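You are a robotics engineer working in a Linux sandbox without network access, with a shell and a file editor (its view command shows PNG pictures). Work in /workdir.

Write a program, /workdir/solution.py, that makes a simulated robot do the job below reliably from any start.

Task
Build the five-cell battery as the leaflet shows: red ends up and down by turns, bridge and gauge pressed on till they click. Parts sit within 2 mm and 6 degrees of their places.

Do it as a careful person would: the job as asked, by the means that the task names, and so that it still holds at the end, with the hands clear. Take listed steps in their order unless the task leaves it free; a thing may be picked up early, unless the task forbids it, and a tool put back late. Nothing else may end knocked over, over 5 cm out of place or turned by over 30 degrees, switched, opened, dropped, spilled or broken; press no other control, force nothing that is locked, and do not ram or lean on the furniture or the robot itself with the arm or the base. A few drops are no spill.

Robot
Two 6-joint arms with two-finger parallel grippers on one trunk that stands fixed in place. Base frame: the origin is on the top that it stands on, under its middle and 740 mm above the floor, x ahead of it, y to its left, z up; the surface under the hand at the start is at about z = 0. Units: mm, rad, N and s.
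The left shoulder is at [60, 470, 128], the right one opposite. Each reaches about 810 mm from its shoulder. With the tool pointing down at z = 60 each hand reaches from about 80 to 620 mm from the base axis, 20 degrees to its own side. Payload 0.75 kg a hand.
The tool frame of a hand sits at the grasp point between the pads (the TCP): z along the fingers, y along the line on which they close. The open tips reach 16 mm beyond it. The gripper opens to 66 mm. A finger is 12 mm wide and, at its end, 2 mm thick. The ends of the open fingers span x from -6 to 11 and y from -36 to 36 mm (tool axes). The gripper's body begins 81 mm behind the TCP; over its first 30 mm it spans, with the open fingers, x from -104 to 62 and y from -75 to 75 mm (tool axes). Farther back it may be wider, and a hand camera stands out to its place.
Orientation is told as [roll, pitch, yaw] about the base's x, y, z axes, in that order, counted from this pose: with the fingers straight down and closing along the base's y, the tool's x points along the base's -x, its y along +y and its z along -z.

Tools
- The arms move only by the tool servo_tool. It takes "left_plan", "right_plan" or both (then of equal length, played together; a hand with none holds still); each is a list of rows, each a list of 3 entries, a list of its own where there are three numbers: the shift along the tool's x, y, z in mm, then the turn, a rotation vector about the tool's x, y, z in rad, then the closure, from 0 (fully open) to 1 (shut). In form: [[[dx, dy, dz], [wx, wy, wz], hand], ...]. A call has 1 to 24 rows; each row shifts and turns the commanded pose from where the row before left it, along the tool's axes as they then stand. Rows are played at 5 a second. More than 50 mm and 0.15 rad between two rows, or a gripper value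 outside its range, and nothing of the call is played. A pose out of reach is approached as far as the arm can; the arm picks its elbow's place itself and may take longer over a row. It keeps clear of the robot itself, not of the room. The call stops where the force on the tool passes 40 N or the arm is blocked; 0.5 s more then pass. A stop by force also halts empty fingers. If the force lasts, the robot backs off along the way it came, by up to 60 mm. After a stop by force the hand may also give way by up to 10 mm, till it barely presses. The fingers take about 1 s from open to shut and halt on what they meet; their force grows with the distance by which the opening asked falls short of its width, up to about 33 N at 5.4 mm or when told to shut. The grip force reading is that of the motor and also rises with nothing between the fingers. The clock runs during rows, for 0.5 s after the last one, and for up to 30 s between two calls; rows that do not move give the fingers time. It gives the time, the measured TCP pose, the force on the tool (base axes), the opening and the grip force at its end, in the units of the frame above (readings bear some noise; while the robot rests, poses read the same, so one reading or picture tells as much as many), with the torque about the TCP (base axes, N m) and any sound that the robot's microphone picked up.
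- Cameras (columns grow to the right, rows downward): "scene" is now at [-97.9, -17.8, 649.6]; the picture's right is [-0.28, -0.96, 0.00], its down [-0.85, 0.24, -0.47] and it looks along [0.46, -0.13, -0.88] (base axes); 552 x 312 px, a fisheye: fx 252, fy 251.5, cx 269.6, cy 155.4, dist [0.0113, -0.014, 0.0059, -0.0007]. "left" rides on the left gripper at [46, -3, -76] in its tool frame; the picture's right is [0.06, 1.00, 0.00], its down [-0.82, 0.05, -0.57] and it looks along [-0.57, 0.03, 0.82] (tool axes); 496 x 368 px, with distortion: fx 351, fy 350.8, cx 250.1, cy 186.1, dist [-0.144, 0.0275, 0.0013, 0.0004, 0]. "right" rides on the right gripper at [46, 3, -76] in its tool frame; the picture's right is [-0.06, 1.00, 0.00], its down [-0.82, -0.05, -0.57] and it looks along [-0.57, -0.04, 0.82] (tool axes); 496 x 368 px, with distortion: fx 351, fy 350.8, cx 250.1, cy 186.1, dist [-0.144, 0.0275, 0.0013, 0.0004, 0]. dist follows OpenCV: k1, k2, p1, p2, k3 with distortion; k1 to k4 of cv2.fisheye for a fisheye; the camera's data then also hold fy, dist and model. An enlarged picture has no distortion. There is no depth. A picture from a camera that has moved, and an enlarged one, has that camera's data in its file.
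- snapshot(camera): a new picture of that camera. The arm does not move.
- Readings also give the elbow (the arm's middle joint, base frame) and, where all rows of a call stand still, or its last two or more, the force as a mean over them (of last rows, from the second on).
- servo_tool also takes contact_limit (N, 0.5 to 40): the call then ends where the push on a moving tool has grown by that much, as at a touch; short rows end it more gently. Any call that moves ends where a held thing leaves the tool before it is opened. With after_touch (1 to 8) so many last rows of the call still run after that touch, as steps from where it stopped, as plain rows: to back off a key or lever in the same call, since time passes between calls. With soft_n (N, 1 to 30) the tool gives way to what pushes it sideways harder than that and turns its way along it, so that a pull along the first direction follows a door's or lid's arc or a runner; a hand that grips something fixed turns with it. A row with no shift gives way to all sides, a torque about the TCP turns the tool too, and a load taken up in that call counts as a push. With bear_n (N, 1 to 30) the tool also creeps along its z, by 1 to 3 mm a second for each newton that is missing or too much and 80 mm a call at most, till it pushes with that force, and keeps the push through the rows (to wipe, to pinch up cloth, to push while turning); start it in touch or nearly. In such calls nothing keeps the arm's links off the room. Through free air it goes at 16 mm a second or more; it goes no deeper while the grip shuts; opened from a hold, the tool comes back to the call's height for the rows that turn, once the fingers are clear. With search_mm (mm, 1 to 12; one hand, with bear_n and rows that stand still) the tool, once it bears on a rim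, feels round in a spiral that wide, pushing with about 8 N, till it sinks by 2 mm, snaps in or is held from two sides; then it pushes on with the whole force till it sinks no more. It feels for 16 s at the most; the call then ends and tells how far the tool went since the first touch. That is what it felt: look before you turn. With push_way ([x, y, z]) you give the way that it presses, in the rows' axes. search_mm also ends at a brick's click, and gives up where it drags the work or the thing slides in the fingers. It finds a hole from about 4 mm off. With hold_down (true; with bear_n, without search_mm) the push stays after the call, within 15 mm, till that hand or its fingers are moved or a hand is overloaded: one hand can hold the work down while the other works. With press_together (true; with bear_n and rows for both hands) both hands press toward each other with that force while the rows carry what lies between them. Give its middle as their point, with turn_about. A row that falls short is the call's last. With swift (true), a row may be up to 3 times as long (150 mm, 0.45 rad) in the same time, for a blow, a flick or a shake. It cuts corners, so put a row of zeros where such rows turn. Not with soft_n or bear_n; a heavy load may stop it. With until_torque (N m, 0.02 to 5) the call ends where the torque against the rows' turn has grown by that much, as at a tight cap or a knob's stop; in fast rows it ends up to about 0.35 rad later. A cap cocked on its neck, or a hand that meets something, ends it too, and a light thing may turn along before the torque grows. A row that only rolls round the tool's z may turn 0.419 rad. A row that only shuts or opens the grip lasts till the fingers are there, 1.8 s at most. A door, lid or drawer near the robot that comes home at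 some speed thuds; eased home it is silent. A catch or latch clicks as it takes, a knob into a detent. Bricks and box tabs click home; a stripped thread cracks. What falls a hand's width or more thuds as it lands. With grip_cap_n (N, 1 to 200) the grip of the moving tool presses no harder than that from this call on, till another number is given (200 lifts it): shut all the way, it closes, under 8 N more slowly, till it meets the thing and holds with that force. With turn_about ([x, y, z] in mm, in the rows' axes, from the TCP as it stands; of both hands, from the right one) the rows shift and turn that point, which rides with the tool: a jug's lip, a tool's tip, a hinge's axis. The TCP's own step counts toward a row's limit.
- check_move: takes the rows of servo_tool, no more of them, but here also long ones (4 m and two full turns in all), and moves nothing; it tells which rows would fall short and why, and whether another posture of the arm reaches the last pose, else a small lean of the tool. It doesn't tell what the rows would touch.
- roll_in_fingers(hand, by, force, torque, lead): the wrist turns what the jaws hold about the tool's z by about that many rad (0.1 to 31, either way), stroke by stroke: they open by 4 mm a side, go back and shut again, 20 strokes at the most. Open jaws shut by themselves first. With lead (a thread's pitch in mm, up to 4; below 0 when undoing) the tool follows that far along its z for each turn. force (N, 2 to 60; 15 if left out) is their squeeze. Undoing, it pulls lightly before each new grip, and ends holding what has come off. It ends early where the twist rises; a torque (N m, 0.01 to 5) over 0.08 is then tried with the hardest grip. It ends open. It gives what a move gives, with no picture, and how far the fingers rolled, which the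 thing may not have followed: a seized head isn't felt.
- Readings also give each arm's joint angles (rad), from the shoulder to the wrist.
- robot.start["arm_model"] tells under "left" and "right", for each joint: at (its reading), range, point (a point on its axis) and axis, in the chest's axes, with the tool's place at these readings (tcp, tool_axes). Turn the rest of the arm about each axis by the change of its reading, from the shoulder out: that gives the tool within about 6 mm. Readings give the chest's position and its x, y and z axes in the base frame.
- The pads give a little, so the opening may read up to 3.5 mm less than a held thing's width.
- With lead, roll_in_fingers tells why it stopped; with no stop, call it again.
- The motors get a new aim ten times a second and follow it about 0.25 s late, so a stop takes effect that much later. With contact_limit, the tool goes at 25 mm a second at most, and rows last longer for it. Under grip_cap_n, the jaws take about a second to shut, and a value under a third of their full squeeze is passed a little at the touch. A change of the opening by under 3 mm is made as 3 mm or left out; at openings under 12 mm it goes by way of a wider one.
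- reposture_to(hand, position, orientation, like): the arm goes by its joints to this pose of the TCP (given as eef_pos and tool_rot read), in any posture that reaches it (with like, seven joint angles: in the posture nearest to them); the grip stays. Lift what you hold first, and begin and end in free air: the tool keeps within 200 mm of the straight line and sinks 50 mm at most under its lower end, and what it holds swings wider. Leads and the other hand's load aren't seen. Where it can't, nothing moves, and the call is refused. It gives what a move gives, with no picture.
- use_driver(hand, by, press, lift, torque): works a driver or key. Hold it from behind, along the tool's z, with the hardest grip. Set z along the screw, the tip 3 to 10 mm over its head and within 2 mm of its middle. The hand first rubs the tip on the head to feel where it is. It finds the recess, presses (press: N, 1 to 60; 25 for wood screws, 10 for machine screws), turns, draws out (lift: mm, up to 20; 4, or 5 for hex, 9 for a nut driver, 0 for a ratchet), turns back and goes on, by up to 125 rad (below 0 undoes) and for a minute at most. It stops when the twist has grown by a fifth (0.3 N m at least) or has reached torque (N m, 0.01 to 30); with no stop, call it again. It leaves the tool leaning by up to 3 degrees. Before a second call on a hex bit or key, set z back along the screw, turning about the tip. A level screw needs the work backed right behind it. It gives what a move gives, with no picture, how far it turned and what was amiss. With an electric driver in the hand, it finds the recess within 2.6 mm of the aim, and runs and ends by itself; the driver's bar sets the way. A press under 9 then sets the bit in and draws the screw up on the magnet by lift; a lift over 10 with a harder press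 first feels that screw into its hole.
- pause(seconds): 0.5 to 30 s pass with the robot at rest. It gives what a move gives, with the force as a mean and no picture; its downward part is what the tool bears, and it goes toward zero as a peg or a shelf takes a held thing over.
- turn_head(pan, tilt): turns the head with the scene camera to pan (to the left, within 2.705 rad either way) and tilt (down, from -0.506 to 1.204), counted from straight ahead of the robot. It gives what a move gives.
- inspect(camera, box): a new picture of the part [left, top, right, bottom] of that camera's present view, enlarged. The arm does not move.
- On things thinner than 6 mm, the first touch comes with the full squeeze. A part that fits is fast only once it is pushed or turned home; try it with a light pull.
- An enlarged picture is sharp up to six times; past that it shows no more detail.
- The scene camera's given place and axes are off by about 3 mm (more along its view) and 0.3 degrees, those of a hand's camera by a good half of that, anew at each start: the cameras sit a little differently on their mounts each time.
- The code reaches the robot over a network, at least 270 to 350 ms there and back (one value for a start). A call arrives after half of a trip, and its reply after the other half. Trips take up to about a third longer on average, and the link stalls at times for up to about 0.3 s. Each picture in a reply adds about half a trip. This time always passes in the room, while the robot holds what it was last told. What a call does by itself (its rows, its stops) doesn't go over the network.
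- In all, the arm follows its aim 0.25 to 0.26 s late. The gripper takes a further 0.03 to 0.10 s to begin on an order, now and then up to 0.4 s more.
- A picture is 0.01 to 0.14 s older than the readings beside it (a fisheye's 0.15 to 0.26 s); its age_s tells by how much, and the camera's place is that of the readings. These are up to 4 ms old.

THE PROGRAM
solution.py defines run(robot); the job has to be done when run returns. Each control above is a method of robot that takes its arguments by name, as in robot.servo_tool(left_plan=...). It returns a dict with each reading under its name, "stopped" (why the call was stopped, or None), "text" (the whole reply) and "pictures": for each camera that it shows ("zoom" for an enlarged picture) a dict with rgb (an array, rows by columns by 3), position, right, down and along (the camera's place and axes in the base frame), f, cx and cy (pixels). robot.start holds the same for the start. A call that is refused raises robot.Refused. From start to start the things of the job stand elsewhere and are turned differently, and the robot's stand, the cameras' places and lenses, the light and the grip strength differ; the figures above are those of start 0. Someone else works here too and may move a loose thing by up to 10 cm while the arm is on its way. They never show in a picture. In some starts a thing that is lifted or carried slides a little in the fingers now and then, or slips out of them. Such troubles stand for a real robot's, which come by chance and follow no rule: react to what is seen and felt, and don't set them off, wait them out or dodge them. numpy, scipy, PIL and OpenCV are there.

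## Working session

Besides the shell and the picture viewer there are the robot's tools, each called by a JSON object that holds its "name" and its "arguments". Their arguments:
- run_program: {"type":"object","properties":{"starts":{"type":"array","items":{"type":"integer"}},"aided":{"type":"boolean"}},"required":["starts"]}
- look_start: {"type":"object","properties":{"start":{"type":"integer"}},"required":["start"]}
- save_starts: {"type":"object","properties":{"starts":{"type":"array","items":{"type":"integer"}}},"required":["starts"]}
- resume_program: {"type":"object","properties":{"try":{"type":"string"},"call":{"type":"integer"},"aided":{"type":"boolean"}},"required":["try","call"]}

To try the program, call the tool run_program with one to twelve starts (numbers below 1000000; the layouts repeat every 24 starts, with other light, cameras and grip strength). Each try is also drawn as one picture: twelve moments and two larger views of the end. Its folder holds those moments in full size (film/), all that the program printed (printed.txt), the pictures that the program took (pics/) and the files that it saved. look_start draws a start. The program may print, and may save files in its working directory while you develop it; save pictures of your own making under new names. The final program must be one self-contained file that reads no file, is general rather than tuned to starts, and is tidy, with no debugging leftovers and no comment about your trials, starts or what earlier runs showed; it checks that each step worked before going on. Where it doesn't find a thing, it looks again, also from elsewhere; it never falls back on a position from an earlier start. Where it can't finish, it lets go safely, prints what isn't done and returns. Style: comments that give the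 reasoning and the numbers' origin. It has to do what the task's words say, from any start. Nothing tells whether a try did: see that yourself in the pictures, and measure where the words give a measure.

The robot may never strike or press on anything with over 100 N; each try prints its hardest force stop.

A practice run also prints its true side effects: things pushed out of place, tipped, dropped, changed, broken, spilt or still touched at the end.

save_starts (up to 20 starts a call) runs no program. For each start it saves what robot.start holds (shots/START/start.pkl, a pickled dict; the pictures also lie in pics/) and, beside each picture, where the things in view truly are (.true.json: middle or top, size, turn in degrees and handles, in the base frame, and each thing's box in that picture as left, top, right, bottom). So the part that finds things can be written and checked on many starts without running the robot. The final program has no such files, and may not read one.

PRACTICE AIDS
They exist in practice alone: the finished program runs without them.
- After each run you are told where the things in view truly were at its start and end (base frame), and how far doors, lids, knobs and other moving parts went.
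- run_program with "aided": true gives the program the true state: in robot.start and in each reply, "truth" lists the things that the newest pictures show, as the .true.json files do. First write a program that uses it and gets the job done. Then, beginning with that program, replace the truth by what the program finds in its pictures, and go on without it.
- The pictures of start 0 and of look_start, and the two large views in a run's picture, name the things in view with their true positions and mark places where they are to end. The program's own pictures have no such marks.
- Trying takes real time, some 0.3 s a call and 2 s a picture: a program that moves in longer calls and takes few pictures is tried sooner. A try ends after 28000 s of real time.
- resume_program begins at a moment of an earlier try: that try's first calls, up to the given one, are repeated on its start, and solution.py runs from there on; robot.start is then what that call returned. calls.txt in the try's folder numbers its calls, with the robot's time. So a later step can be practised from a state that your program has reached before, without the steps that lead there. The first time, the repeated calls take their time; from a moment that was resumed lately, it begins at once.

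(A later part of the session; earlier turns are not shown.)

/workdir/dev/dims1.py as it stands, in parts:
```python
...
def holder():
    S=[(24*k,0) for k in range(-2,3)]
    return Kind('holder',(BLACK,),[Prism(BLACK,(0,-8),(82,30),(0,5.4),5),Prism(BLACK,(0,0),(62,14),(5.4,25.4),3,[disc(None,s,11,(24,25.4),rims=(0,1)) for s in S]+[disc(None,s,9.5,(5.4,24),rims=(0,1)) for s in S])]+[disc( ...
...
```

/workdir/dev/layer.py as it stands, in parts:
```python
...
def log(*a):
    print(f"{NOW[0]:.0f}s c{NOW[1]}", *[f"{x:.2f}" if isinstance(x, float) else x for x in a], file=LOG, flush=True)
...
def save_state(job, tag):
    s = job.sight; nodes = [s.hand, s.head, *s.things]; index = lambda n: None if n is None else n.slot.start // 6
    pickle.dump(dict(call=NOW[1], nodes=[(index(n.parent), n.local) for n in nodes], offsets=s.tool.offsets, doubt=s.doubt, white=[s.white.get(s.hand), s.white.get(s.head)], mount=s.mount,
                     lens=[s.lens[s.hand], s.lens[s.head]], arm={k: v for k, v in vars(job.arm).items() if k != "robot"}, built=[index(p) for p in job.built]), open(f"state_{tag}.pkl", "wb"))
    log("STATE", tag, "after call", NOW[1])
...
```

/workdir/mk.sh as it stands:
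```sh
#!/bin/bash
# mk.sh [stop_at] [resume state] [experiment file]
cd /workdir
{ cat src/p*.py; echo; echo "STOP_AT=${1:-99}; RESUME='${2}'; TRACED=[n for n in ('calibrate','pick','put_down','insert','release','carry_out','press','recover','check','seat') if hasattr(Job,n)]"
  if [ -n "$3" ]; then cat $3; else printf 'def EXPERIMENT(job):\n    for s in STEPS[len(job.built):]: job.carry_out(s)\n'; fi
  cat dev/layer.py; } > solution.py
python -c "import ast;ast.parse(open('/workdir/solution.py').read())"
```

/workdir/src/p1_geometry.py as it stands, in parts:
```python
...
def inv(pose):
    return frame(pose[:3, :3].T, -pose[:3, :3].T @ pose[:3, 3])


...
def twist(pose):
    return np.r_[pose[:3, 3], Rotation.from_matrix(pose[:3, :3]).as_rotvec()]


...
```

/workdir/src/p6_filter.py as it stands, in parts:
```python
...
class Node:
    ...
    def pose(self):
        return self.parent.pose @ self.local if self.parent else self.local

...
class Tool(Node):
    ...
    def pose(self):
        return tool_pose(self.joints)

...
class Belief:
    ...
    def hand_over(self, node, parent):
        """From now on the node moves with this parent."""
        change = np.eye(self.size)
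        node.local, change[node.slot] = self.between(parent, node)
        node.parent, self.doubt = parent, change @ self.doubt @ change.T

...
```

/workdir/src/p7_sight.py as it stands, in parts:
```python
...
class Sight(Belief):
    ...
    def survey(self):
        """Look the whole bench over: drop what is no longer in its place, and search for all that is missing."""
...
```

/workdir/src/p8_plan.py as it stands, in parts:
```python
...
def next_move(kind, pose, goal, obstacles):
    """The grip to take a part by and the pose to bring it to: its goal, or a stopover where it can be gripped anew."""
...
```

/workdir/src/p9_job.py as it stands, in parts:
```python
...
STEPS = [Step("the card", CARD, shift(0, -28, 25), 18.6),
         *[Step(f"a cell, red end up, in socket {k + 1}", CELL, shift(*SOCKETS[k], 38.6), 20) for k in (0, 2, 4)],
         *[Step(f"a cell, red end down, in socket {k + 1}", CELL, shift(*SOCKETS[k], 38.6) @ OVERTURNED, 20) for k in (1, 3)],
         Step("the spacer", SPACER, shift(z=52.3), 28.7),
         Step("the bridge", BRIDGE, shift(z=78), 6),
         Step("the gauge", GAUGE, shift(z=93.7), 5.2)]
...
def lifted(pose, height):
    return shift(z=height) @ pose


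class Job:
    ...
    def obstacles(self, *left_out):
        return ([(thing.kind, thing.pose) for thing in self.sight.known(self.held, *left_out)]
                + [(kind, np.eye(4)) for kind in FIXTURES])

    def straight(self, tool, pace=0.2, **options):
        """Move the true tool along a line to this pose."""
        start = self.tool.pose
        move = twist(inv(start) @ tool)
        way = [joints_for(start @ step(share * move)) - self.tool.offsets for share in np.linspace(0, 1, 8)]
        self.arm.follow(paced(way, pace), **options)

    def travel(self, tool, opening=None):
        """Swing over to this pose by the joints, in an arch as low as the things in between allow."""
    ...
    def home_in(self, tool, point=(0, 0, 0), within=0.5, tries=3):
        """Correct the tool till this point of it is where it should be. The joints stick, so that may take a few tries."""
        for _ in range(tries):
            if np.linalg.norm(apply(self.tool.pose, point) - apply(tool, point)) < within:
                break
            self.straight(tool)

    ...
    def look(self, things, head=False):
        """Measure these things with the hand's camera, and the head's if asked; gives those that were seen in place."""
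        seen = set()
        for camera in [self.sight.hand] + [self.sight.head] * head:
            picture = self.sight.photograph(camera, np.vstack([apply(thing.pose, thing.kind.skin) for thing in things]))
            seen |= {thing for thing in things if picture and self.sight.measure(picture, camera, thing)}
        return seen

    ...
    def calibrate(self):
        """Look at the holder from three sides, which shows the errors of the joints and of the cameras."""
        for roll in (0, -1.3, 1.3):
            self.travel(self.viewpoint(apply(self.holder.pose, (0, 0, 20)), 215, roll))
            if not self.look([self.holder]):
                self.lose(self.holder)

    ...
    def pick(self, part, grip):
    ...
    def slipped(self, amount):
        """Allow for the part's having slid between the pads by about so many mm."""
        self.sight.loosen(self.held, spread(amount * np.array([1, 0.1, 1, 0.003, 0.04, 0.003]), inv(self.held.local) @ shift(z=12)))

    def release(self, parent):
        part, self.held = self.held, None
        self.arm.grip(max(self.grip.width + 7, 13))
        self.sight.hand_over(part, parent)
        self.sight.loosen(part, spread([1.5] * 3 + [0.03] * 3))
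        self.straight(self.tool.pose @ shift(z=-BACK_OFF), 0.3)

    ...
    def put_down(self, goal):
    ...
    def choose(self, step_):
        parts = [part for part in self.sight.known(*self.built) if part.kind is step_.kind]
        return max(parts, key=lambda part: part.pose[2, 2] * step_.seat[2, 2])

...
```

```bash
cd /workdir; grep -E "NOTE|STATE|False|None|TEXT" runs/013_start9/log.txt | cut -c1-150; tail -32 runs/013_start9/log.txt | cut -c1-150
```

```text
0s c68 STATE 2 after call 68
131s c85 NOTE height 0.76
135s c89 NOTE seat error [-0.12 -0.24 -0.02 -0.   -0.01  0.  ]
135s c89 STATE 3 after call 89
163s c106 NOTE height 0.16
166s c110 NOTE seat error [ 0.37  0.65 -0.62 -0.01 -0.   -0.  ]
166s c110 STATE 4 after call 110
202s c129 NOTE height 0.63
205s c133 NOTE seat error [ 0.42 -0.44  0.82 -0.01  0.    0.01]
205s c133 STATE 5 after call 133
240s c152 NOTE height 0.29
244s c156 NOTE seat error [ 0.46 -0.34  0.85 -0.02  0.    0.  ]
244s c156 STATE 6 after call 156
271s c173 NOTE height 0.40
274s c177 NOTE seat error [-0.51  0.9   0.3  -0.01  0.    0.  ]
274s c177 STATE 7 after call 177
244s c156 pick spacer 
248s c157     follow n9 at [ 292. -388.   70.] err [ 2.2  1.2 -0.9] dq [-1  9 -6  3 -5 -7] F [-3.2, 0.0, -1.0] w 39.90
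248s c158   #56 hand spacer True m0.77 q0.70 moved [-0.7 -3.5  0.2] [-0.4  0.   0. ] sig [1.1 1.2 1.2]
251s c159     follow n4 at [ 285. -388.   44.] err [-0.7  0.3  0.3] dq [-1  0 -1  4  5 -2] F [0.4, -0.1, 2.1] w 39.90
251s c160   #57 hand spacer True m0.79 q0.73 moved [-0.2 -0.3 -0.3] [ 0. -0.  0.] sig [0.4 0.4 0.5]
253s c161     follow n2 at [ 286. -388.   43.] err [-0.2 -0.4  0. ] dq [-3  1 -1  3  3 -1] F [3.3, 1.7, -0.7] w 39.90
255s c162     follow n3 at [ 285. -388.   25.] err [-0.3 -0.3  0.1] dq [-3 -4  4  3 -4 -4] F [1.2, 0.9, 2.0] w 39.90
258s c164     follow n4 at [ 286. -387.   63.] err [1.4 1.1 3.4] dq [ 1 -9 -5  3  4 -5] F [1.3, 0.6, -2.9] w 27.30
258s c164 insert the spacer
261s c165     follow n9 at [ 290. -191.  116.] err [-2.  -0.9 -5.1] dq [  8  10   6 -10   1   6] F [-1.6, -2.9, -2.3] w 27.30
261s c166   #58 hand holder True m0.59 q0.66 moved [-0.1  2.2  0.3] [ 0.2  0.1 -0.1] sig [1.3 1.2 1.1]
261s c166   #59 hand spacer True m0.89 q0.85 moved [ 1.  -0.2 -3.9] [ 0.6 -0.2 -0.1] sig [2.3 0.6 2.3]
261s c167   #60 head holder True m0.88 q0.79 moved [-0.5 -0.3  0.7] [0.  0.  0.1] sig [0.2 0.3 0.5]
261s c167   #61 head spacer True m0.96 q0.93 moved [ 0.5 -0.  -1.6] [ 0.5 -0.1  0. ] sig [0.9 0.4 1.3]
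264s c168     follow n3 at [ 296. -191.  106.] err [ 1.9 -1.7  0.4] dq [-3  0 -2 -8  3  3] F [1.4, 0.8, 2.0] w 27.30
264s c169   #62 hand holder True m0.68 q0.82 moved [-0.1 -0.4  0.3] [-0.1  0.  -0. ] sig [0.6 0.3 0.7]
264s c169   #63 hand spacer True m0.89 q0.87 moved [-0.  -0.  -0.1] [0.2 0.  0. ] sig [0.4 0.1 0.5]
264s c170   #64 head holder True m0.85 q0.72 moved [-0.4  0.2  0.4] [0.1 0.1 0.1] sig [0.1 0.3 0.5]
264s c170   #65 head spacer True m0.95 q0.90 moved [ 0.5  0.5 -0.8] [ 0.1 -0.   0. ] sig [0.3 0.4 0.7]
267s c171     follow n2 at [ 294. -189.  101.] err [ 0.3 -0.5 -0.1] dq [-2  0  1  0  0 -3] F [-0.2, 0.9, 0.7] w 27.30
268s c172     follow n2 at [ 294. -189.  101.] err [ 0.2 -0.3 -0.3] dq [ 0 -1  2 -2 -2 -2] F [-1.0, -0.6, -1.6] w 27.30
271s c173     follow n9 at [ 294. -188.   71.] err [ 0.3 -0.   4.4] dq [  1 -13   2  -3   0   3] F [-1.0, -2.0, 16.8] w 27.30
271s c173 NOTE height 0.40
271s c173 release holder
274s c175     follow n5 at [ 295. -190.  112.] err [-0.  -0.6  1.5] dq [-1 -5  2  0  0  2] F [0.3, 0.0, -2.4] w 35.40
274s c176   #66 hand holder True m0.64 q0.89 moved [-0.4  0.3 -0.4] [ 0.1  0.1 -0. ] sig [0.4 0.3 0.5]
274s c176   #67 hand spacer True m0.87 q0.87 moved [-1.   1.7  4.9] [ 0.3 -0.   0.1] sig [1.5 1.5 1.5]
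274s c177   #68 head holder True m0.82 q0.66 moved [ 0.2  1.1 -1.3] [0.1 0.  0. ] sig [0.1 0.3 0.5]
274s c177   #69 head spacer True m0.96 q0.92 moved [-0.1 -0.6  1.8] [-0.6  0.1 -0. ] sig [0.5 0.3 0.8]
274s c177 NOTE seat error [-0.51  0.9   0.3  -0.01  0.    0.  ]
274s c177 STATE 7 after call 177
274s c177 END real 282.41
```

```bash
cd /workdir; python - <<'E'
s=open('src/p9_job.py').read()
s=s.replace('''        self.arm.grip(max(self.grip.width + 7, 13))
        self.sight.hand_over(part, parent)
''','''        self.sight.hand_over(part, parent)
        self.arm.grip(max(self.grip.width + 7, 13))
''')
open('src/p9_job.py','w').write(s)
E
cat > tmp/ex1.py <<'E'
def EXPERIMENT(self):
    step_=STEPS[7]; part=self.choose(step_); holder=self.holder
    grip,target,_=next_move(part.kind,part.pose,holder.pose@step_.seat,self.obstacles(part)); self.pick(part,grip)
    seat=step_.seat
    def tool_at(height): return lifted(holder.pose @ seat, height) @ inv(part.local)
    def height(): return part.pose[2, 3] - (holder.pose @ seat)[2, 3]
    self.travel(tool_at(34)); self.slipped(2); self.look([holder, part], head=True)
    self.straight(tool_at(14)); self.slipped(0.3); self.look([holder, part], head=True)
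    self.home_in(tool_at(9))
    for h in (5,2,0,-2,-4,-6,-8,-10):
        self.straight(tool_at(h),0.1,free=False); log('aim',h,'height',height())
        if h in (0,-4,-10): self.slipped(1); self.look([holder,part],head=True); log('seen',twist(inv(holder.pose@seat)@part.pose))
    self.straight(tool_at(height()),0.1,free=False)
    self.release(holder); self.look([holder, part], head=True); log('seen',twist(inv(holder.pose@seat)@part.pose))
    self.built.append(part); save_state(self,8)
E
./mk.sh 99 /workdir/runs/013_start9/state_7.pkl tmp/ex1.py
```

```text
(no output)
```

{"name": "resume_program", "arguments": {"try": "013_start9", "call": 177}}

```text
start 9: the program ran to its end; ended at 294 s after 11 calls; force stops 0; side effects: none; picture: runs/014_start9/film.png
truly, at the start (base frame, mm): cell holder middle [282.0, -190.0, 39.0], turned -91.0 degrees; green protection card middle [223.0, -351.0, 25.0], turned -88.0 degrees; purple lithium cell middle [258.0, 10.0, 39.0], turned -92.0 degrees; purple lithium cell middle [259.0, 60.0, 39.0], turned -92.0 degrees; purple lithium cell middle [313.0, -17.0, 39.0], turned -92.0 degrees; purple lithium cell middle [315.0, 33.0, 39.0], turned -92.0 degrees; purple lithium cell middle [256.0, -40.0, 39.0], turned -92.0 degrees; orange cell spacer middle [287.0, -389.0, 11.0], turned -88.0 degrees; orange contact bridge middle [350.0, -386.0, 18.0], turned -88.0 degrees; charge gauge module middle [225.0, -508.0, 9.0], turned -167.0 degrees; blue workshop t-shirt middle [328.0, 307.0, 44.0], its own corners (two of the hem, then the upper outer ends) [[422.0, 316.0, 4.0], [318.0, 288.0, 2.0], [409.0, 436.0, 12.0], [397.0, 248.0, 1.0]], the middle of its top edge [218.0, 340.0, 4.0], 12%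 lying open; lamp test box middle [485.0, 735.0, 48.0], turned -90.0 degrees; yellow test lead middle [305.0, 739.0, 3.0]; pack parts board middle [292.0, -388.0, 10.0], turned -88.0 degrees; battery leaflet middle [545.0, -284.0, 133.0], turned -101.0 degrees; blue test lead middle [230.0, 739.0, 3.0]
truly, at the end (base frame, mm): cell holder middle [282.0, -190.0, 39.0], turned -91.0 degrees; green protection card middle [260.0, -189.0, 25.0], turned -91.0 degrees; purple lithium cell middle [291.0, -190.0, 39.0], turned -122.0 degrees; purple lithium cell middle [291.0, -166.0, 39.0], turned -77.0 degrees; purple lithium cell middle [290.0, -238.0, 39.0], turned -61.0 degrees; purple lithium cell middle [290.0, -214.0, 39.0], turned -60.0 degrees; purple lithium cell middle [292.0, -142.0, 39.0], turned -60.0 degrees; orange cell spacer middle [236.0, -282.0, 9.0], turned -39.0 degrees; orange contact bridge middle [342.0, -303.0, 18.0], turned -90.0 degrees; charge gauge module middle [225.0, -508.0, 9.0], turned -167.0 degrees; pack parts board middle [289.0, -388.0, 10.0], turned -87.0 degrees; blue workshop t-shirt middle [328.0, 307.0, 44.0], its own corners (two of the hem, then the upper outer ends) [[422.0, 316.0, 4.0], [318.0, 288.0, 2.0], [409.0, 436.0, 12.0], [397.0, 248.0, 1.0]], the middle of its top edge [218.0, 340.0, 4.0], 12% lying open; battery leaflet middle [545.0, -284.0, 133.0], turned -101.0 degrees; cell rack board middle [285.0, 8.0, 11.0], turned -92.0 degrees; lamp test box middle [485.0, 735.0, 48.0], turned -90.0 degrees; yellow test lead middle [305.0, 739.0, 3.0]
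.play(aims + aims[-1:])
    ~~~~~~~~~^^^^^^^^^^^^^^^^^^
  File "solution.py", line 581, in play
    raise Trouble(f"the arm stopped: {self.reply['stopped']}")
<run_path>.Trouble: the arm stopped: stopped in row 6 (right hand): the held thing left the tool; the commanded pose is now the measured one
```

```bash
cd /workdir; cat runs/014_start9/log.txt | cut -c1-190 | head -30
```

```text
0s c177 pick bridge 
279s c178     follow n9 at [ 339. -412.   74.] err [-12.5 -26.3   3.3] dq [-82 -65  62  11  -1 -86] F [-3.2, -0.6, -0.4] w 43.90
279s c179   #0 hand bridge True m0.96 q0.94 moved [-1.4 -2.6 -0.3] [-0.6  0.4  0.4] sig [1.2 1.3 1.3]
282s c180     follow n6 at [ 347. -384.   43.] err [-1.9  0.9 -0.5] dq [  4 -11  16   2 -19   4] F [-2.5, -1.3, 0.9] w 48.00
282s c181   #1 hand bridge True m0.94 q0.93 moved [-0.4 -0.4 -0.3] [-0.  0. -0.] sig [0.5 0.5 0.6]
284s c182     follow n2 at [ 346. -385.   43.] err [-2.8 -0.4 -1. ] dq [ 1 -2  6  1  2 -5] F [-2.4, -1.2, -0.2] w 48.00
285s c183     follow n2 at [ 348. -384.   43.] err [-0.3  0.  -0.3] dq [-1  0  2  2 -1 -1] F [-2.8, -1.1, 1.2] w 48.00
287s c184     follow n3 at [ 347. -384.   24.] err [-1.2  0.2 -1.7] dq [ 1  1  6  1 -7  3] F [-0.1, 0.2, 2.1] w 48.00
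288s c185     follow n2 at [ 347. -384.   26.] err [-0.8  0.5  0.1] dq [ 1  1 -2  2  5 -2] F [-0.2, -0.3, -2.9] w 48.00
291s c187     follow n4 at [ 349. -383.   65.] err [0.1 0.9 3.6] dq [ 3 -8 -5  0 10  9] F [-0.2, -0.1, -4.4] w 31.50
294s c188 TEXT servo_tool ['stopped in row 6 (right hand): the held thing left the tool; the commanded pose is now the measured one']
294s c188     follow n8 at [ 306. -235.  138.] err [ 13.5 -46.3  13.3] dq [-112 -141  127   -9  -66 -123] F [1.2, 1.6, 0.9] w 0.00
294s c188 Traceback (most recent call last):
  File "solution.py", line 1372, in run
    if RESUME: EXPERIMENT(load_state(robot, RESUME))
               ~~~~~~~~~~^^^^^^^^^^^^^^^^^^^^^^^^^^^
  File "solution.py", line 1286, in EXPERIMENT
    self.travel(tool_at(34)); self.slipped(2); self.look([holder, part], head=True)
    ~~~~~~~~~~~^^^^^^^^^^^^^
  File "solution.py", line 1121, in travel
    self.arm.follow(paced(way - self.tool.offsets, 0.75), opening)
    ~~~~~~~~~~~~~~~^^^^^^^^^^^^^^^^^^^^^^^^^^^^^^^^^^^^^^^^^^^^^^^
  File "solution.py", line 1338, in follow
    try: _follow(self, rows, *a, **k)
         ~~~~~~~^^^^^^^^^^^^^^^^^^^^^
  File "solution.py", line 591, in follow
    self.play(aims + aims[-1:])
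    ~~~~~~~~~^^^^^^^^^^^^^^^^^^
  File "solution.py", line 581, in play
    raise Trouble(f"the arm stopped: {self.reply['stopped']}")
```

View /workdir/runs/014_start9/film.png

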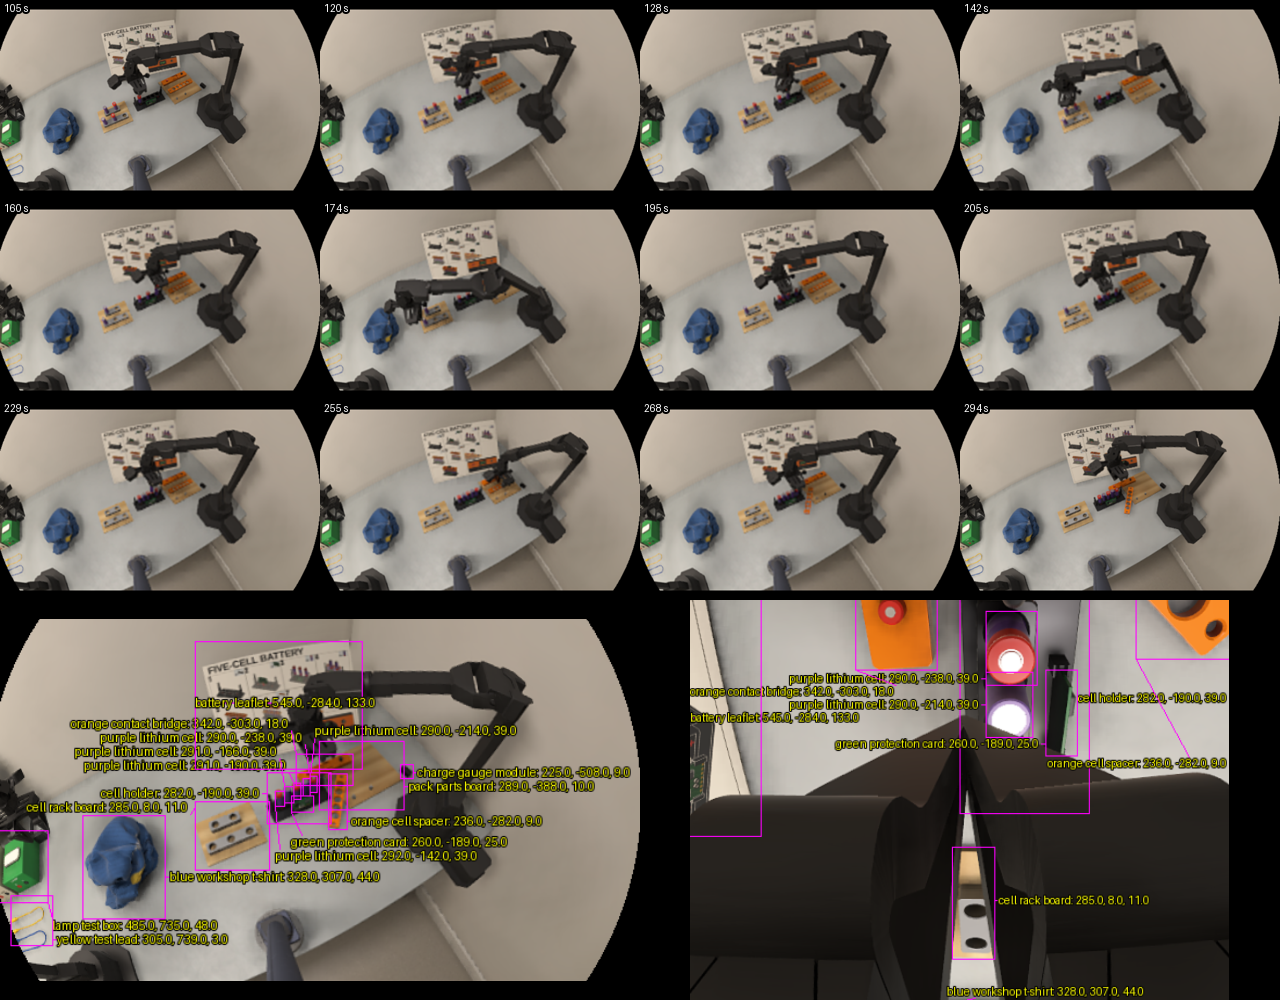

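```bash
cd /workdir; cat > tmp/ex2.py <<'E'
def build(self):
    self.sight.survey(); self.calibrate()
    for k in (6,7):
        step_=STEPS[k]; part=self.choose(step_); home=part.pose
        grip,target,_=next_move(part.kind,part.pose,self.holder.pose@step_.seat,self.obstacles(part))
        try:
            self.pick(part,grip); a=self.tool.pose; b=lifted(self.holder.pose@step_.seat,45)@grip.pose
            for n,p in enumerate([None,b,a,b,a,b,a]):
                if p is not None: self.travel(p)
                self.slipped(2); self.look([part]); e=twist(grip.pose@part.local); log('INHAND',part.kind.name,n,e[:3].round(1),np.degrees(e[3:]).round(1),self.arm.opening,self.arm.reply['right_grasp_force'])
            self.put_down(home)
        except Trouble as e:
            log('TROUBLE',e); self.held=None; part.local=None; part.parent=None; self.arm.grip(50)
Job.build=build
E
./mk.sh 99 "" tmp/ex2.py
```

```text
(no output)
```

{"name": "run_program", "arguments": {"starts": [9,7,8,13]}}

```text
start 9: the program ran to its end; ended at 146 s after 84 calls; force stops 0; side effects: none; picture: runs/015_start9/film.png
truly, at the start (base frame, mm): cell holder middle [282.0, -190.0, 39.0], turned -91.0 degrees; green protection card middle [223.0, -351.0, 25.0], turned -88.0 degrees; purple lithium cell middle [258.0, 10.0, 39.0], turned -92.0 degrees; purple lithium cell middle [259.0, 60.0, 39.0], turned -92.0 degrees; purple lithium cell middle [313.0, -17.0, 39.0], turned -92.0 degrees; purple lithium cell middle [315.0, 33.0, 39.0], turned -92.0 degrees; purple lithium cell middle [256.0, -40.0, 39.0], turned -92.0 degrees; orange cell spacer middle [287.0, -389.0, 11.0], turned -88.0 degrees; orange contact bridge middle [350.0, -386.0,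 18.0], turned -88.0 degrees; charge gauge module middle [225.0, -508.0, 9.0], turned -167.0 degrees; blue workshop t-shirt middle [328.0, 307.0, 44.0], its own corners (two of the hem, then the upper outer ends) [[422.0, 316.0, 4.0], [318.0, 288.0, 2.0], [409.0, 436.0, 12.0], [397.0, 248.0, 1.0]], the middle of its top edge [218.0, 340.0, 4.0], 12% lying open; lamp test box middle [485.0, 735.0, 48.0], turned -90.0 degrees; yellow test lead middle [305.0, 739.0, 3.0]; pack parts board middle [292.0, -388.0, 10.0], turned -88.0 degrees; battery leaflet middle [545.0, -284.0, 133.0], turned -101.0 degrees; blue test lead middle [230.0, 739.0, 3.0]
truly, at the end (base frame, mm): cell holder middle [282.0, -190.0, 39.0], turned -91.0 degrees; green protection card middle [223.0, -351.0, 25.0], turned -88.0 degrees; purple lithium cell middle [258.0, 10.0, 39.0], turned -92.0 degrees; purple lithium cell middle [259.0, 60.0, 39.0], turned -92.0 degrees; purple lithium cell middle [313.0, -17.0, 39.0], turned -92.0 degrees; purple lithium cell middle [315.0, 33.0, 39.0], turned -92.0 degrees; purple lithium cell middle [256.0, -40.0, 39.0], turned -92.0 degrees; orange cell spacer middle [286.0, -391.0, 11.0], turned 93.0 degrees; orange contact bridge middle [351.0, -385.0, 18.0], turned -88.0 degrees; charge gauge module middle [225.0, -508.0, 9.0], turned -167.0 degrees; pack parts board middle [292.0, -388.0, 10.0], turned -88.0 degrees; battery leaflet middle [545.0, -284.0, 133.0], turned -101.0 degrees; blue workshop t-shirt middle [328.0, 307.0, 44.0], its own corners (two of the hem, then the upper outer ends) [[422.0, 316.0, 4.0], [318.0, 288.0, 2.0], [409.0, 436.0, 12.0], [397.0, 248.0, 1.0]], the middle of its top edge [218.0, 340.0, 4.0], 12% lying open; lamp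 test box middle [485.0, 735.0, 48.0], turned -90.0 degrees; yellow test lead middle [305.0, 739.0, 3.0]; blue test lead middle [230.0, 739.0, 3.0]

start 7: the program ran to its end; ended at 147 s after 89 calls; force stops 0; side effects: none; picture: runs/015_start7/film.png
truly, at the start (base frame, mm): cell holder middle [272.0, -172.0, 39.0], turned -145.0 degrees; green protection card middle [234.0, -366.0, 25.0], turned -92.0 degrees; purple lithium cell middle [258.0, 10.0, 39.0], turned -90.0 degrees; purple lithium cell middle [258.0, 60.0, 39.0], turned -90.0 degrees; purple lithium cell middle [314.0, -15.0, 39.0], turned -90.0 degrees; purple lithium cell middle [314.0, 35.0, 39.0], turned -90.0 degrees; purple lithium cell middle [258.0, -40.0, 39.0], turned -90.0 degrees; orange cell spacer middle [295.0, -407.0, 11.0], turned -92.0 degrees; orange contact bridge middle [358.0, -409.0, 18.0], turned -92.0 degrees; charge gauge module middle [204.0, -507.0, 12.0], turned 101.0 degrees; cell rack board middle [286.0, 10.0, 11.0], turned -90.0 degrees; battery leaflet middle [544.0, -115.0, 133.0], turned -100.0 degrees; pack parts board middle [300.0, -408.0, 10.0], turned -92.0 degrees; blue workshop t-shirt middle [328.0, 307.0, 44.0], its own corners (two of the hem, then the upper outer ends) [[422.0, 316.0, 4.0], [318.0, 288.0, 2.0], [409.0, 436.0, 12.0], [397.0, 248.0, 1.0]], the middle of its top edge [218.0, 340.0, 4.0], 12% lying open
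truly, at the end (base frame, mm): cell holder middle [272.0, -172.0, 39.0], turned -145.0 degrees; green protection card middle [234.0, -366.0, 25.0], turned -92.0 degrees; purple lithium cell middle [258.0, 10.0, 39.0], turned -90.0 degrees; purple lithium cell middle [258.0, 60.0, 39.0], turned -90.0 degrees; purple lithium cell middle [314.0, -15.0, 39.0], turned -90.0 degrees; purple lithium cell middle [314.0, 35.0, 39.0], turned -90.0 degrees; purple lithium cell middle [258.0, -40.0, 39.0], turned -90.0 degrees; orange cell spacer middle [297.0, -406.0, 11.0], turned -92.0 degrees; orange contact bridge middle [358.0, -408.0, 18.0], turned -92.0 degrees; charge gauge module middle [204.0, -507.0, 12.0], turned 101.0 degrees; pack parts board middle [300.0, -408.0, 10.0], turned -92.0 degrees; blue workshop t-shirt middle [328.0, 307.0, 44.0], its own corners (two of the hem, then the upper outer ends) [[422.0, 316.0, 4.0], [318.0, 288.0, 2.0], [409.0, 436.0, 12.0], [397.0, 248.0, 1.0]], the middle of its top edge [218.0, 340.0, 4.0], 12% lying open; battery leaflet middle [544.0, -115.0, 133.0], turned -100.0 degrees; yellow test lead middle [305.0, 739.0, 3.0]; lamp test box middle [485.0, 735.0, 48.0], turned -90.0 degrees; blue test lead middle [230.0, 739.0, 3.0]

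start 8: the program ran to its end; ended at 122 s after 64 calls; force stops 1, the hardest at 41 N; side effects: none; picture: runs/015_start8/film.png
truly, at the start (base frame, mm): cell holder middle [306.0, -229.0, 39.0], turned -178.0 degrees; green protection card middle [218.0, -429.0, 25.0], turned -90.0 degrees; purple lithium cell middle [261.0, -37.0, 39.0], turned -94.0 degrees; purple lithium cell middle [264.0, 13.0, 39.0], turned -94.0 degrees; purple lithium cell middle [315.0, -66.0, 39.0], turned -94.0 degrees; purple lithium cell middle [318.0, -16.0, 39.0], turned -94.0 degrees; purple lithium cell middle [286.0, -113.0, 15.0], turned 174.0 degrees; orange cell spacer middle [280.0, -468.0, 11.0], turned -90.0 degrees; orange contact bridge middle [337.0, -413.0, 18.0], turned 89.0 degrees; charge gauge module middle [221.0, -519.0, 15.0], turned -90.0 degrees; blue workshop t-shirt middle [328.0, 258.0, 44.0], its own corners (two of the hem, then the upper outer ends) [[422.0, 266.0, 4.0], [318.0, 238.0, 2.0], [408.0, 386.0, 12.0], [397.0, 198.0, 1.0]], the middle of its top edge [217.0, 290.0, 4.0], 12% lying open; lamp test box middle [485.0, 685.0, 48.0], turned -90.0 degrees; yellow test lead middle [305.0, 689.0, 3.0]; blue test lead middle [230.0, 689.0, 3.0]; pack parts board middle [285.0, -468.0, 10.0], turned -90.0 degrees; yellow banana plug middle [325.0, 790.0, 6.0], turned -1.0 degrees
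truly, at the end (base frame, mm): cell holder middle [306.0, -229.0, 39.0], turned -178.0 degrees; green protection card middle [218.0, -429.0, 25.0], turned -90.0 degrees; purple lithium cell middle [261.0, -37.0, 39.0], turned -94.0 degrees; purple lithium cell middle [264.0, 13.0, 39.0], turned -94.0 degrees; purple lithium cell middle [315.0, -66.0, 39.0], turned -94.0 degrees; purple lithium cell middle [318.0, -16.0, 39.0], turned -94.0 degrees; purple lithium cell middle [286.0, -113.0, 15.0], turned 174.0 degrees; orange cell spacer middle [254.0, -482.0, 11.0], turned -91.0 degrees; orange contact bridge middle [338.0, -413.0, 18.0], turned 89.0 degrees; charge gauge module middle [222.0, -519.0, 15.0], turned -90.0 degrees; pack parts board middle [285.0, -468.0, 10.0], turned -90.0 degrees; blue workshop t-shirt middle [328.0, 258.0, 44.0], its own corners (two of the hem, then the upper outer ends) [[422.0, 266.0, 4.0], [318.0, 238.0, 2.0], [408.0, 386.0, 12.0], [397.0, 198.0, 1.0]], the middle of its top edge [217.0, 290.0, 4.0], 12% lying open; lamp test box middle [485.0, 685.0, 48.0], turned -90.0 degrees; yellow test lead middle [305.0, 689.0, 3.0]; battery leaflet middle [547.0, -165.0, 133.0], turned -95.0 degrees; blue test lead middle [230.0, 689.0, 3.0]

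start 13: the program ran to its end; ended at 38 s after 25 calls; force stops 0; side effects: none; picture: runs/015_start13/film.png
truly, at the start (base frame, mm): cell holder middle [292.0, -199.0, 39.0], turned -6.0 degrees; green protection card middle [222.0, -360.0, 25.0], turned -88.0 degrees; purple lithium cell middle [229.0, -6.0, 15.0], turned 5.0 degrees; purple lithium cell middle [261.0, 49.0, 39.0], turned -87.0 degrees; purple lithium cell middle [320.0, -23.0, 39.0], turned -87.0 degrees; purple lithium cell middle [318.0, 27.0, 39.0], turned -87.0 degrees; purple lithium cell middle [244.0, -75.0, 15.0], turned -146.0 degrees; orange cell spacer middle [285.0, -399.0, 11.0], turned -88.0 degrees; orange contact bridge middle [348.0, -397.0, 18.0], turned -88.0 degrees; charge gauge module middle [227.0, -470.0, 15.0], turned -114.0 degrees; cell rack board middle [291.0, 0.0, 11.0], turned -87.0 degrees; pack parts board middle [290.0, -399.0, 10.0], turned -88.0 degrees; battery leaflet middle [546.0, -163.0, 133.0], turned -83.0 degrees; blue workshop t-shirt middle [328.0, 307.0, 44.0], its own corners (two of the hem, then the upper outer ends) [[422.0, 316.0, 4.0], [318.0, 288.0, 2.0], [409.0, 436.0, 12.0], [397.0, 248.0, 1.0]], the middle of its top edge [218.0, 340.0, 4.0], 12% lying open
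truly, at the end (base frame, mm): cell holder middle [292.0, -199.0, 39.0], turned -6.0 degrees; green protection card middle [222.0, -360.0, 25.0], turned -88.0 degrees; purple lithium cell middle [229.0, -6.0, 15.0], turned 5.0 degrees; purple lithium cell middle [261.0, 49.0, 39.0], turned -87.0 degrees; purple lithium cell middle [320.0, -23.0, 39.0], turned -87.0 degrees; purple lithium cell middle [318.0, 27.0, 39.0], turned -87.0 degrees; purple lithium cell middle [244.0, -75.0, 15.0], turned -146.0 degrees; orange cell spacer middle [285.0, -399.0, 11.0], turned -88.0 degrees; orange contact bridge middle [348.0, -397.0, 18.0], turned -88.0 degrees; charge gauge module middle [227.0, -470.0, 15.0], turned -114.0 degrees; blue workshop t-shirt middle [328.0, 307.0, 44.0], its own corners (two of the hem, then the upper outer ends) [[422.0, 316.0, 4.0], [318.0, 288.0, 2.0], [409.0, 436.0, 12.0], [397.0, 248.0, 1.0]], the middle of its top edge [218.0, 340.0, 4.0], 12% lying open; pack parts board middle [290.0, -399.0, 10.0], turned -88.0 degrees; cell rack board middle [291.0, 0.0, 11.0], turned -87.0 degrees; battery leaflet middle [546.0, -163.0, 133.0], turned -83.0 degrees; yellow test lead middle [305.0, 739.0, 3.0]; lamp test box middle [485.0, 735.0, 48.0], turned -90.0 degrees
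line 1332, in g
    return f(self, *a, **k)
  File "solution.py", line 1155, in calibrate
    self.lose(self.holder)
    ~~~~~~~~~^^^^^^^^^^^^^
  File "solution.py", line 1159, in lose
    raise Trouble(f"the {thing.kind.name} is not where it was")
<run_path>.Trouble: the holder is not where it was
```

```bash
cd /workdir; ls; wc -l src/*.py dev/*.py; cat mk.sh; grep -E "INHAND|TROUBLE|TEXT|False" runs/015_start{9,7,8,13}/log.txt | cut -c1-260
```

```text
dev
mk.sh
mont.py
pics
runs
shots
solution.py
src
start0
survey
tmp
    79 src/p1_geometry.py
   118 src/p2_shapes.py
    69 src/p3_models.py
   220 src/p4_vision.py
   149 src/p5_arm.py
    93 src/p6_filter.py
   200 src/p7_sight.py
   133 src/p8_plan.py
   216 src/p9_job.py
    21 dev/an1.py
    26 dev/an2.py
    24 dev/chk1.py
    12 dev/chk2.py
   186 dev/core0.py
    18 dev/dbg.py
   101 dev/dev.py
    33 dev/dims1.py
    60 dev/dims2.py
    23 dev/dims3.py
    69 dev/explib.py
    37 dev/fit1.py
    41 dev/fit2.py
    19 dev/fit3.py
    21 dev/fit4.py
    17 dev/grip1.py
     9 dev/kin0.py
    83 dev/layer.py
    19 dev/plan.py
    19 dev/shots.py
    11 dev/show.py
     9 dev/surv.py
    11 dev/t1.py
  2146 total
#!/bin/bash
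# mk.sh [stop_at] [resume state] [experiment file]
cd /workdir
{ cat src/p*.py; echo; echo "STOP_AT=${1:-99}; RESUME='${2}'; TRACED=[n for n in ('calibrate','pick','put_down','insert','release','carry_out','press','recover','check','seat') if hasattr(Job,n)]"
  if [ -n "$3" ]; then cat $3; else printf 'def EXPERIMENT(job):\n    for s in STEPS[len(job.built):]: job.carry_out(s)\n'; fi
  cat dev/layer.py; } > solution.py
python -c "import ast;ast.parse(open('/workdir/solution.py').read())"
runs/015_start9/log.txt:56s c33 INHAND spacer 0 [1.2 0.  0.1] [ 0.4  0.1 -0.1] 27.30 33.20
runs/015_start9/log.txt:60s c35 INHAND spacer 1 [ 1.3 -0.   0.2] [ 0.5 -0.2 -0.2] 27.30 32.90
runs/015_start9/log.txt:64s c37 INHAND spacer 2 [1.3 0.  0.2] [ 0.5  0.  -0.1] 27.30 32.60
runs/015_start9/log.txt:68s c39 INHAND spacer 3 [ 1.4 -0.   0.3] [ 0.6 -0.2 -0.1] 27.30 33.10
runs/015_start9/log.txt:72s c41 INHAND spacer 4 [1.5 0.  0.2] [ 0.6  0.  -0.1] 27.30 32.70
runs/015_start9/log.txt:76s c43 INHAND spacer 5 [ 1.6 -0.   0.3] [ 0.6 -0.2 -0.1] 27.30 32.70
runs/015_start9/log.txt:80s c45 INHAND spacer 6 [1.6 0.  0.2] [ 0.6  0.  -0.1] 27.30 33.10
runs/015_start9/log.txt:115s c64 INHAND bridge 0 [ 1.7 -0.   0.8] [ 0.4 -0.1  0.3] 31.50 32.70
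runs/015_start9/log.txt:119s c66 INHAND bridge 1 [ 1.8 -0.   0.9] [ 0.3 -0.2  0.3] 31.50 33.40
runs/015_start9/log.txt:122s c68 INHAND bridge 2 [ 1.8 -0.   0.8] [ 0.4 -0.2  0.3] 31.50 33.30
runs/015_start9/log.txt:125s c70 INHAND bridge 3 [ 1.8 -0.   0.9] [ 0.4 -0.2  0.4] 31.50 33.30
runs/015_start9/log.txt:128s c72 INHAND bridge 4 [ 1.9 -0.   0.8] [ 0.5 -0.2  0.3] 31.50 33.00
runs/015_start9/log.txt:132s c74 INHAND bridge 5 [ 1.9 -0.   0.8] [ 0.4 -0.2  0.4] 31.50 33.30
runs/015_start9/log.txt:135s c76 INHAND bridge 6 [ 1.9 -0.   0.8] [ 0.4 -0.2  0.3] 31.50 32.40
runs/015_start7/log.txt:68s c41 INHAND spacer 0 [ 0.3 -0.3 -0.8] [0.  0.1 0. ] 27.30 28.90
runs/015_start7/log.txt:72s c43 INHAND spacer 1 [ 0.3 -0.3 -0.9] [ 0.1 -0.1 -0.1] 27.30 29.00
runs/015_start7/log.txt:76s c45 INHAND spacer 2 [ 0.4 -0.3 -0.9] [0.1 0.1 0. ] 27.30 29.10
runs/015_start7/log.txt:80s c47 INHAND spacer 3 [ 0.4 -0.3 -1. ] [ 0.1 -0.2 -0.1] 27.30 29.00
runs/015_start7/log.txt:84s c49 INHAND spacer 4 [ 0.5 -0.3 -0.9] [0.1 0.  0. ] 27.30 29.30
runs/015_start7/log.txt:88s c51 INHAND spacer 5 [ 0.5 -0.3 -1. ] [ 0.  -0.2 -0. ] 27.30 28.90
runs/015_start7/log.txt:92s c53 INHAND spacer 6 [ 0.6 -0.3 -0.9] [0.  0.1 0.1] 27.30 29.20
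runs/015_start7/log.txt:114s c69 INHAND bridge 0 [-0.4 -0.2 -0.1] [ 0.1 -0.1 -0.1] 31.50 28.80
runs/015_start7/log.txt:117s c71 INHAND bridge 1 [-0.4 -0.2 -0.2] [ 0.3 -0.2 -0.2] 31.50 29.00
runs/015_start7/log.txt:121s c73 INHAND bridge 2 [-0.6 -0.2 -0.5] [ 0.3  0.1 -0.2] 31.50 28.80
runs/015_start7/log.txt:125s c75 INHAND bridge 3 [-0.3 -0.2 -0.2] [ 0.4 -0.2 -0.3] 31.50 28.90
runs/015_start7/log.txt:128s c77 INHAND bridge 4 [-0.4 -0.2 -0.4] [ 0.4 -0.  -0.2] 31.50 28.70
runs/015_start7/log.txt:132s c79 INHAND bridge 5 [-0.3 -0.2 -0.3] [ 0.5 -0.1 -0.3] 31.50 29.20
runs/015_start7/log.txt:136s c81 INHAND bridge 6 [-0.4 -0.2 -0.5] [ 0.4 -0.  -0.1] 31.50 29.00
runs/015_start8/log.txt:52s c30   #17 hand spacer False m0.10 q0.04 moved [ 0.  -0.3 -0. ] [ 0. -0.  0.] sig [0.4 0.5 0.6]
runs/015_start8/log.txt:56s c32 TEXT servo_tool ['stops so far: 1, the hardest at 41 N', 'stopped in row 4 (right hand): the force on the tool passed its limit at 41 N (the readings are from after the stop); the commanded pose is now the measured one']
runs/015_start8/log.txt:56s c32 TROUBLE the arm stopped: stopped in row 4 (right hand): the force on the tool passed its limit at 41 N (the readings are from after the stop); the commanded pose is now the measured one
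runs/015_start8/log.txt:58s c33 TEXT servo_tool ['stops so far: 1, the hardest at 41 N']
runs/015_start8/log.txt:64s c34 TEXT servo_tool ['stops so far: 1, the hardest at 41 N']
runs/015_start8/log.txt:68s c35 TEXT servo_tool ['stops so far: 1, the hardest at 41 N']
runs/015_start8/log.txt:71s c37 TEXT servo_tool ['stops so far: 1, the hardest at 41 N']
runs/015_start8/log.txt:73s c39 TEXT servo_tool ['stops so far: 1, the hardest at 41 N']
runs/015_start8/log.txt:74s c40 TEXT servo_tool ['stops so far: 1, the hardest at 41 N']
runs/015_start8/log.txt:76s c41 TEXT servo_tool ['stops so far: 1, the hardest at 41 N']
runs/015_start8/log.txt:77s c42 TEXT servo_tool ['stops so far: 1, the hardest at 41 N']
runs/015_start8/log.txt:79s c43 TEXT servo_tool ['stops so far: 1, the hardest at 41 N']
runs/015_start8/log.txt:79s c44 INHAND bridge 0 [-0.4 -0.1 -1.3] [-0.3  0.3  0.3] 31.50 33.00
runs/015_start8/log.txt:84s c45 TEXT servo_tool ['stops so far: 1, the hardest at 41 N']
runs/015_start8/log.txt:84s c46 INHAND bridge 1 [ 0.1 -0.2 -0.3] [-0.5 -0.   0.1] 31.50 33.10
runs/015_start8/log.txt:90s c47 TEXT servo_tool ['stops so far: 1, the hardest at 41 N']
runs/015_start8/log.txt:90s c48 INHAND bridge 2 [-0.3 -0.1 -1.3] [-0.5  0.3  0.2] 31.50 33.20
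runs/015_start8/log.txt:95s c49 TEXT servo_tool ['stops so far: 1, the hardest at 41 N']
runs/015_start8/log.txt:95s c50 INHAND bridge 3 [-1.3 -0.2 -3.7] [-0.6  0.3  0. ] 31.00 32.50
runs/015_start8/log.txt:100s c51 TEXT servo_tool ['stops so far: 1, the hardest at 41 N']
runs/015_start8/log.txt:100s c52 INHAND bridge 4 [-1.6 -0.1 -5.3] [-0.6 -0.2  0.1] 31.00 33.20
runs/015_start8/log.txt:105s c53 TEXT servo_tool ['stops so far: 1, the hardest at 41 N']
runs/015_start8/log.txt:105s c54 INHAND bridge 5 [-1.3 -0.2 -4.5] [-0.5 -0.5 -0.1] 31.00 33.60
runs/015_start8/log.txt:111s c55 TEXT servo_tool ['stops so far: 1, the hardest at 41 N']
runs/015_start8/log.txt:111s c56 INHAND bridge 6 [-1.6 -0.1 -5.4] [-0.5 -0.2  0. ] 31.00 32.40
runs/015_start8/log.txt:113s c57 TEXT servo_tool ['stops so far: 1, the hardest at 41 N']
runs/015_start8/log.txt:116s c60 TEXT servo_tool ['stops so far: 1, the hardest at 41 N']
runs/015_start8/log.txt:118s c61 TEXT servo_tool ['stops so far: 1, the hardest at 41 N']
runs/015_start8/log.txt:119s c62 TEXT servo_tool ['stops so far: 1, the hardest at 41 N']
runs/015_start8/log.txt:121s c63 TEXT servo_tool ['stops so far: 1, the hardest at 41 N']
runs/015_start13/log.txt:38s c25   #13 hand holder False m0.45 q0.19 moved [56. 13. 21.] [ 3.8 -6.2 -2.2] sig [13.8 14.2 11.2]
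```

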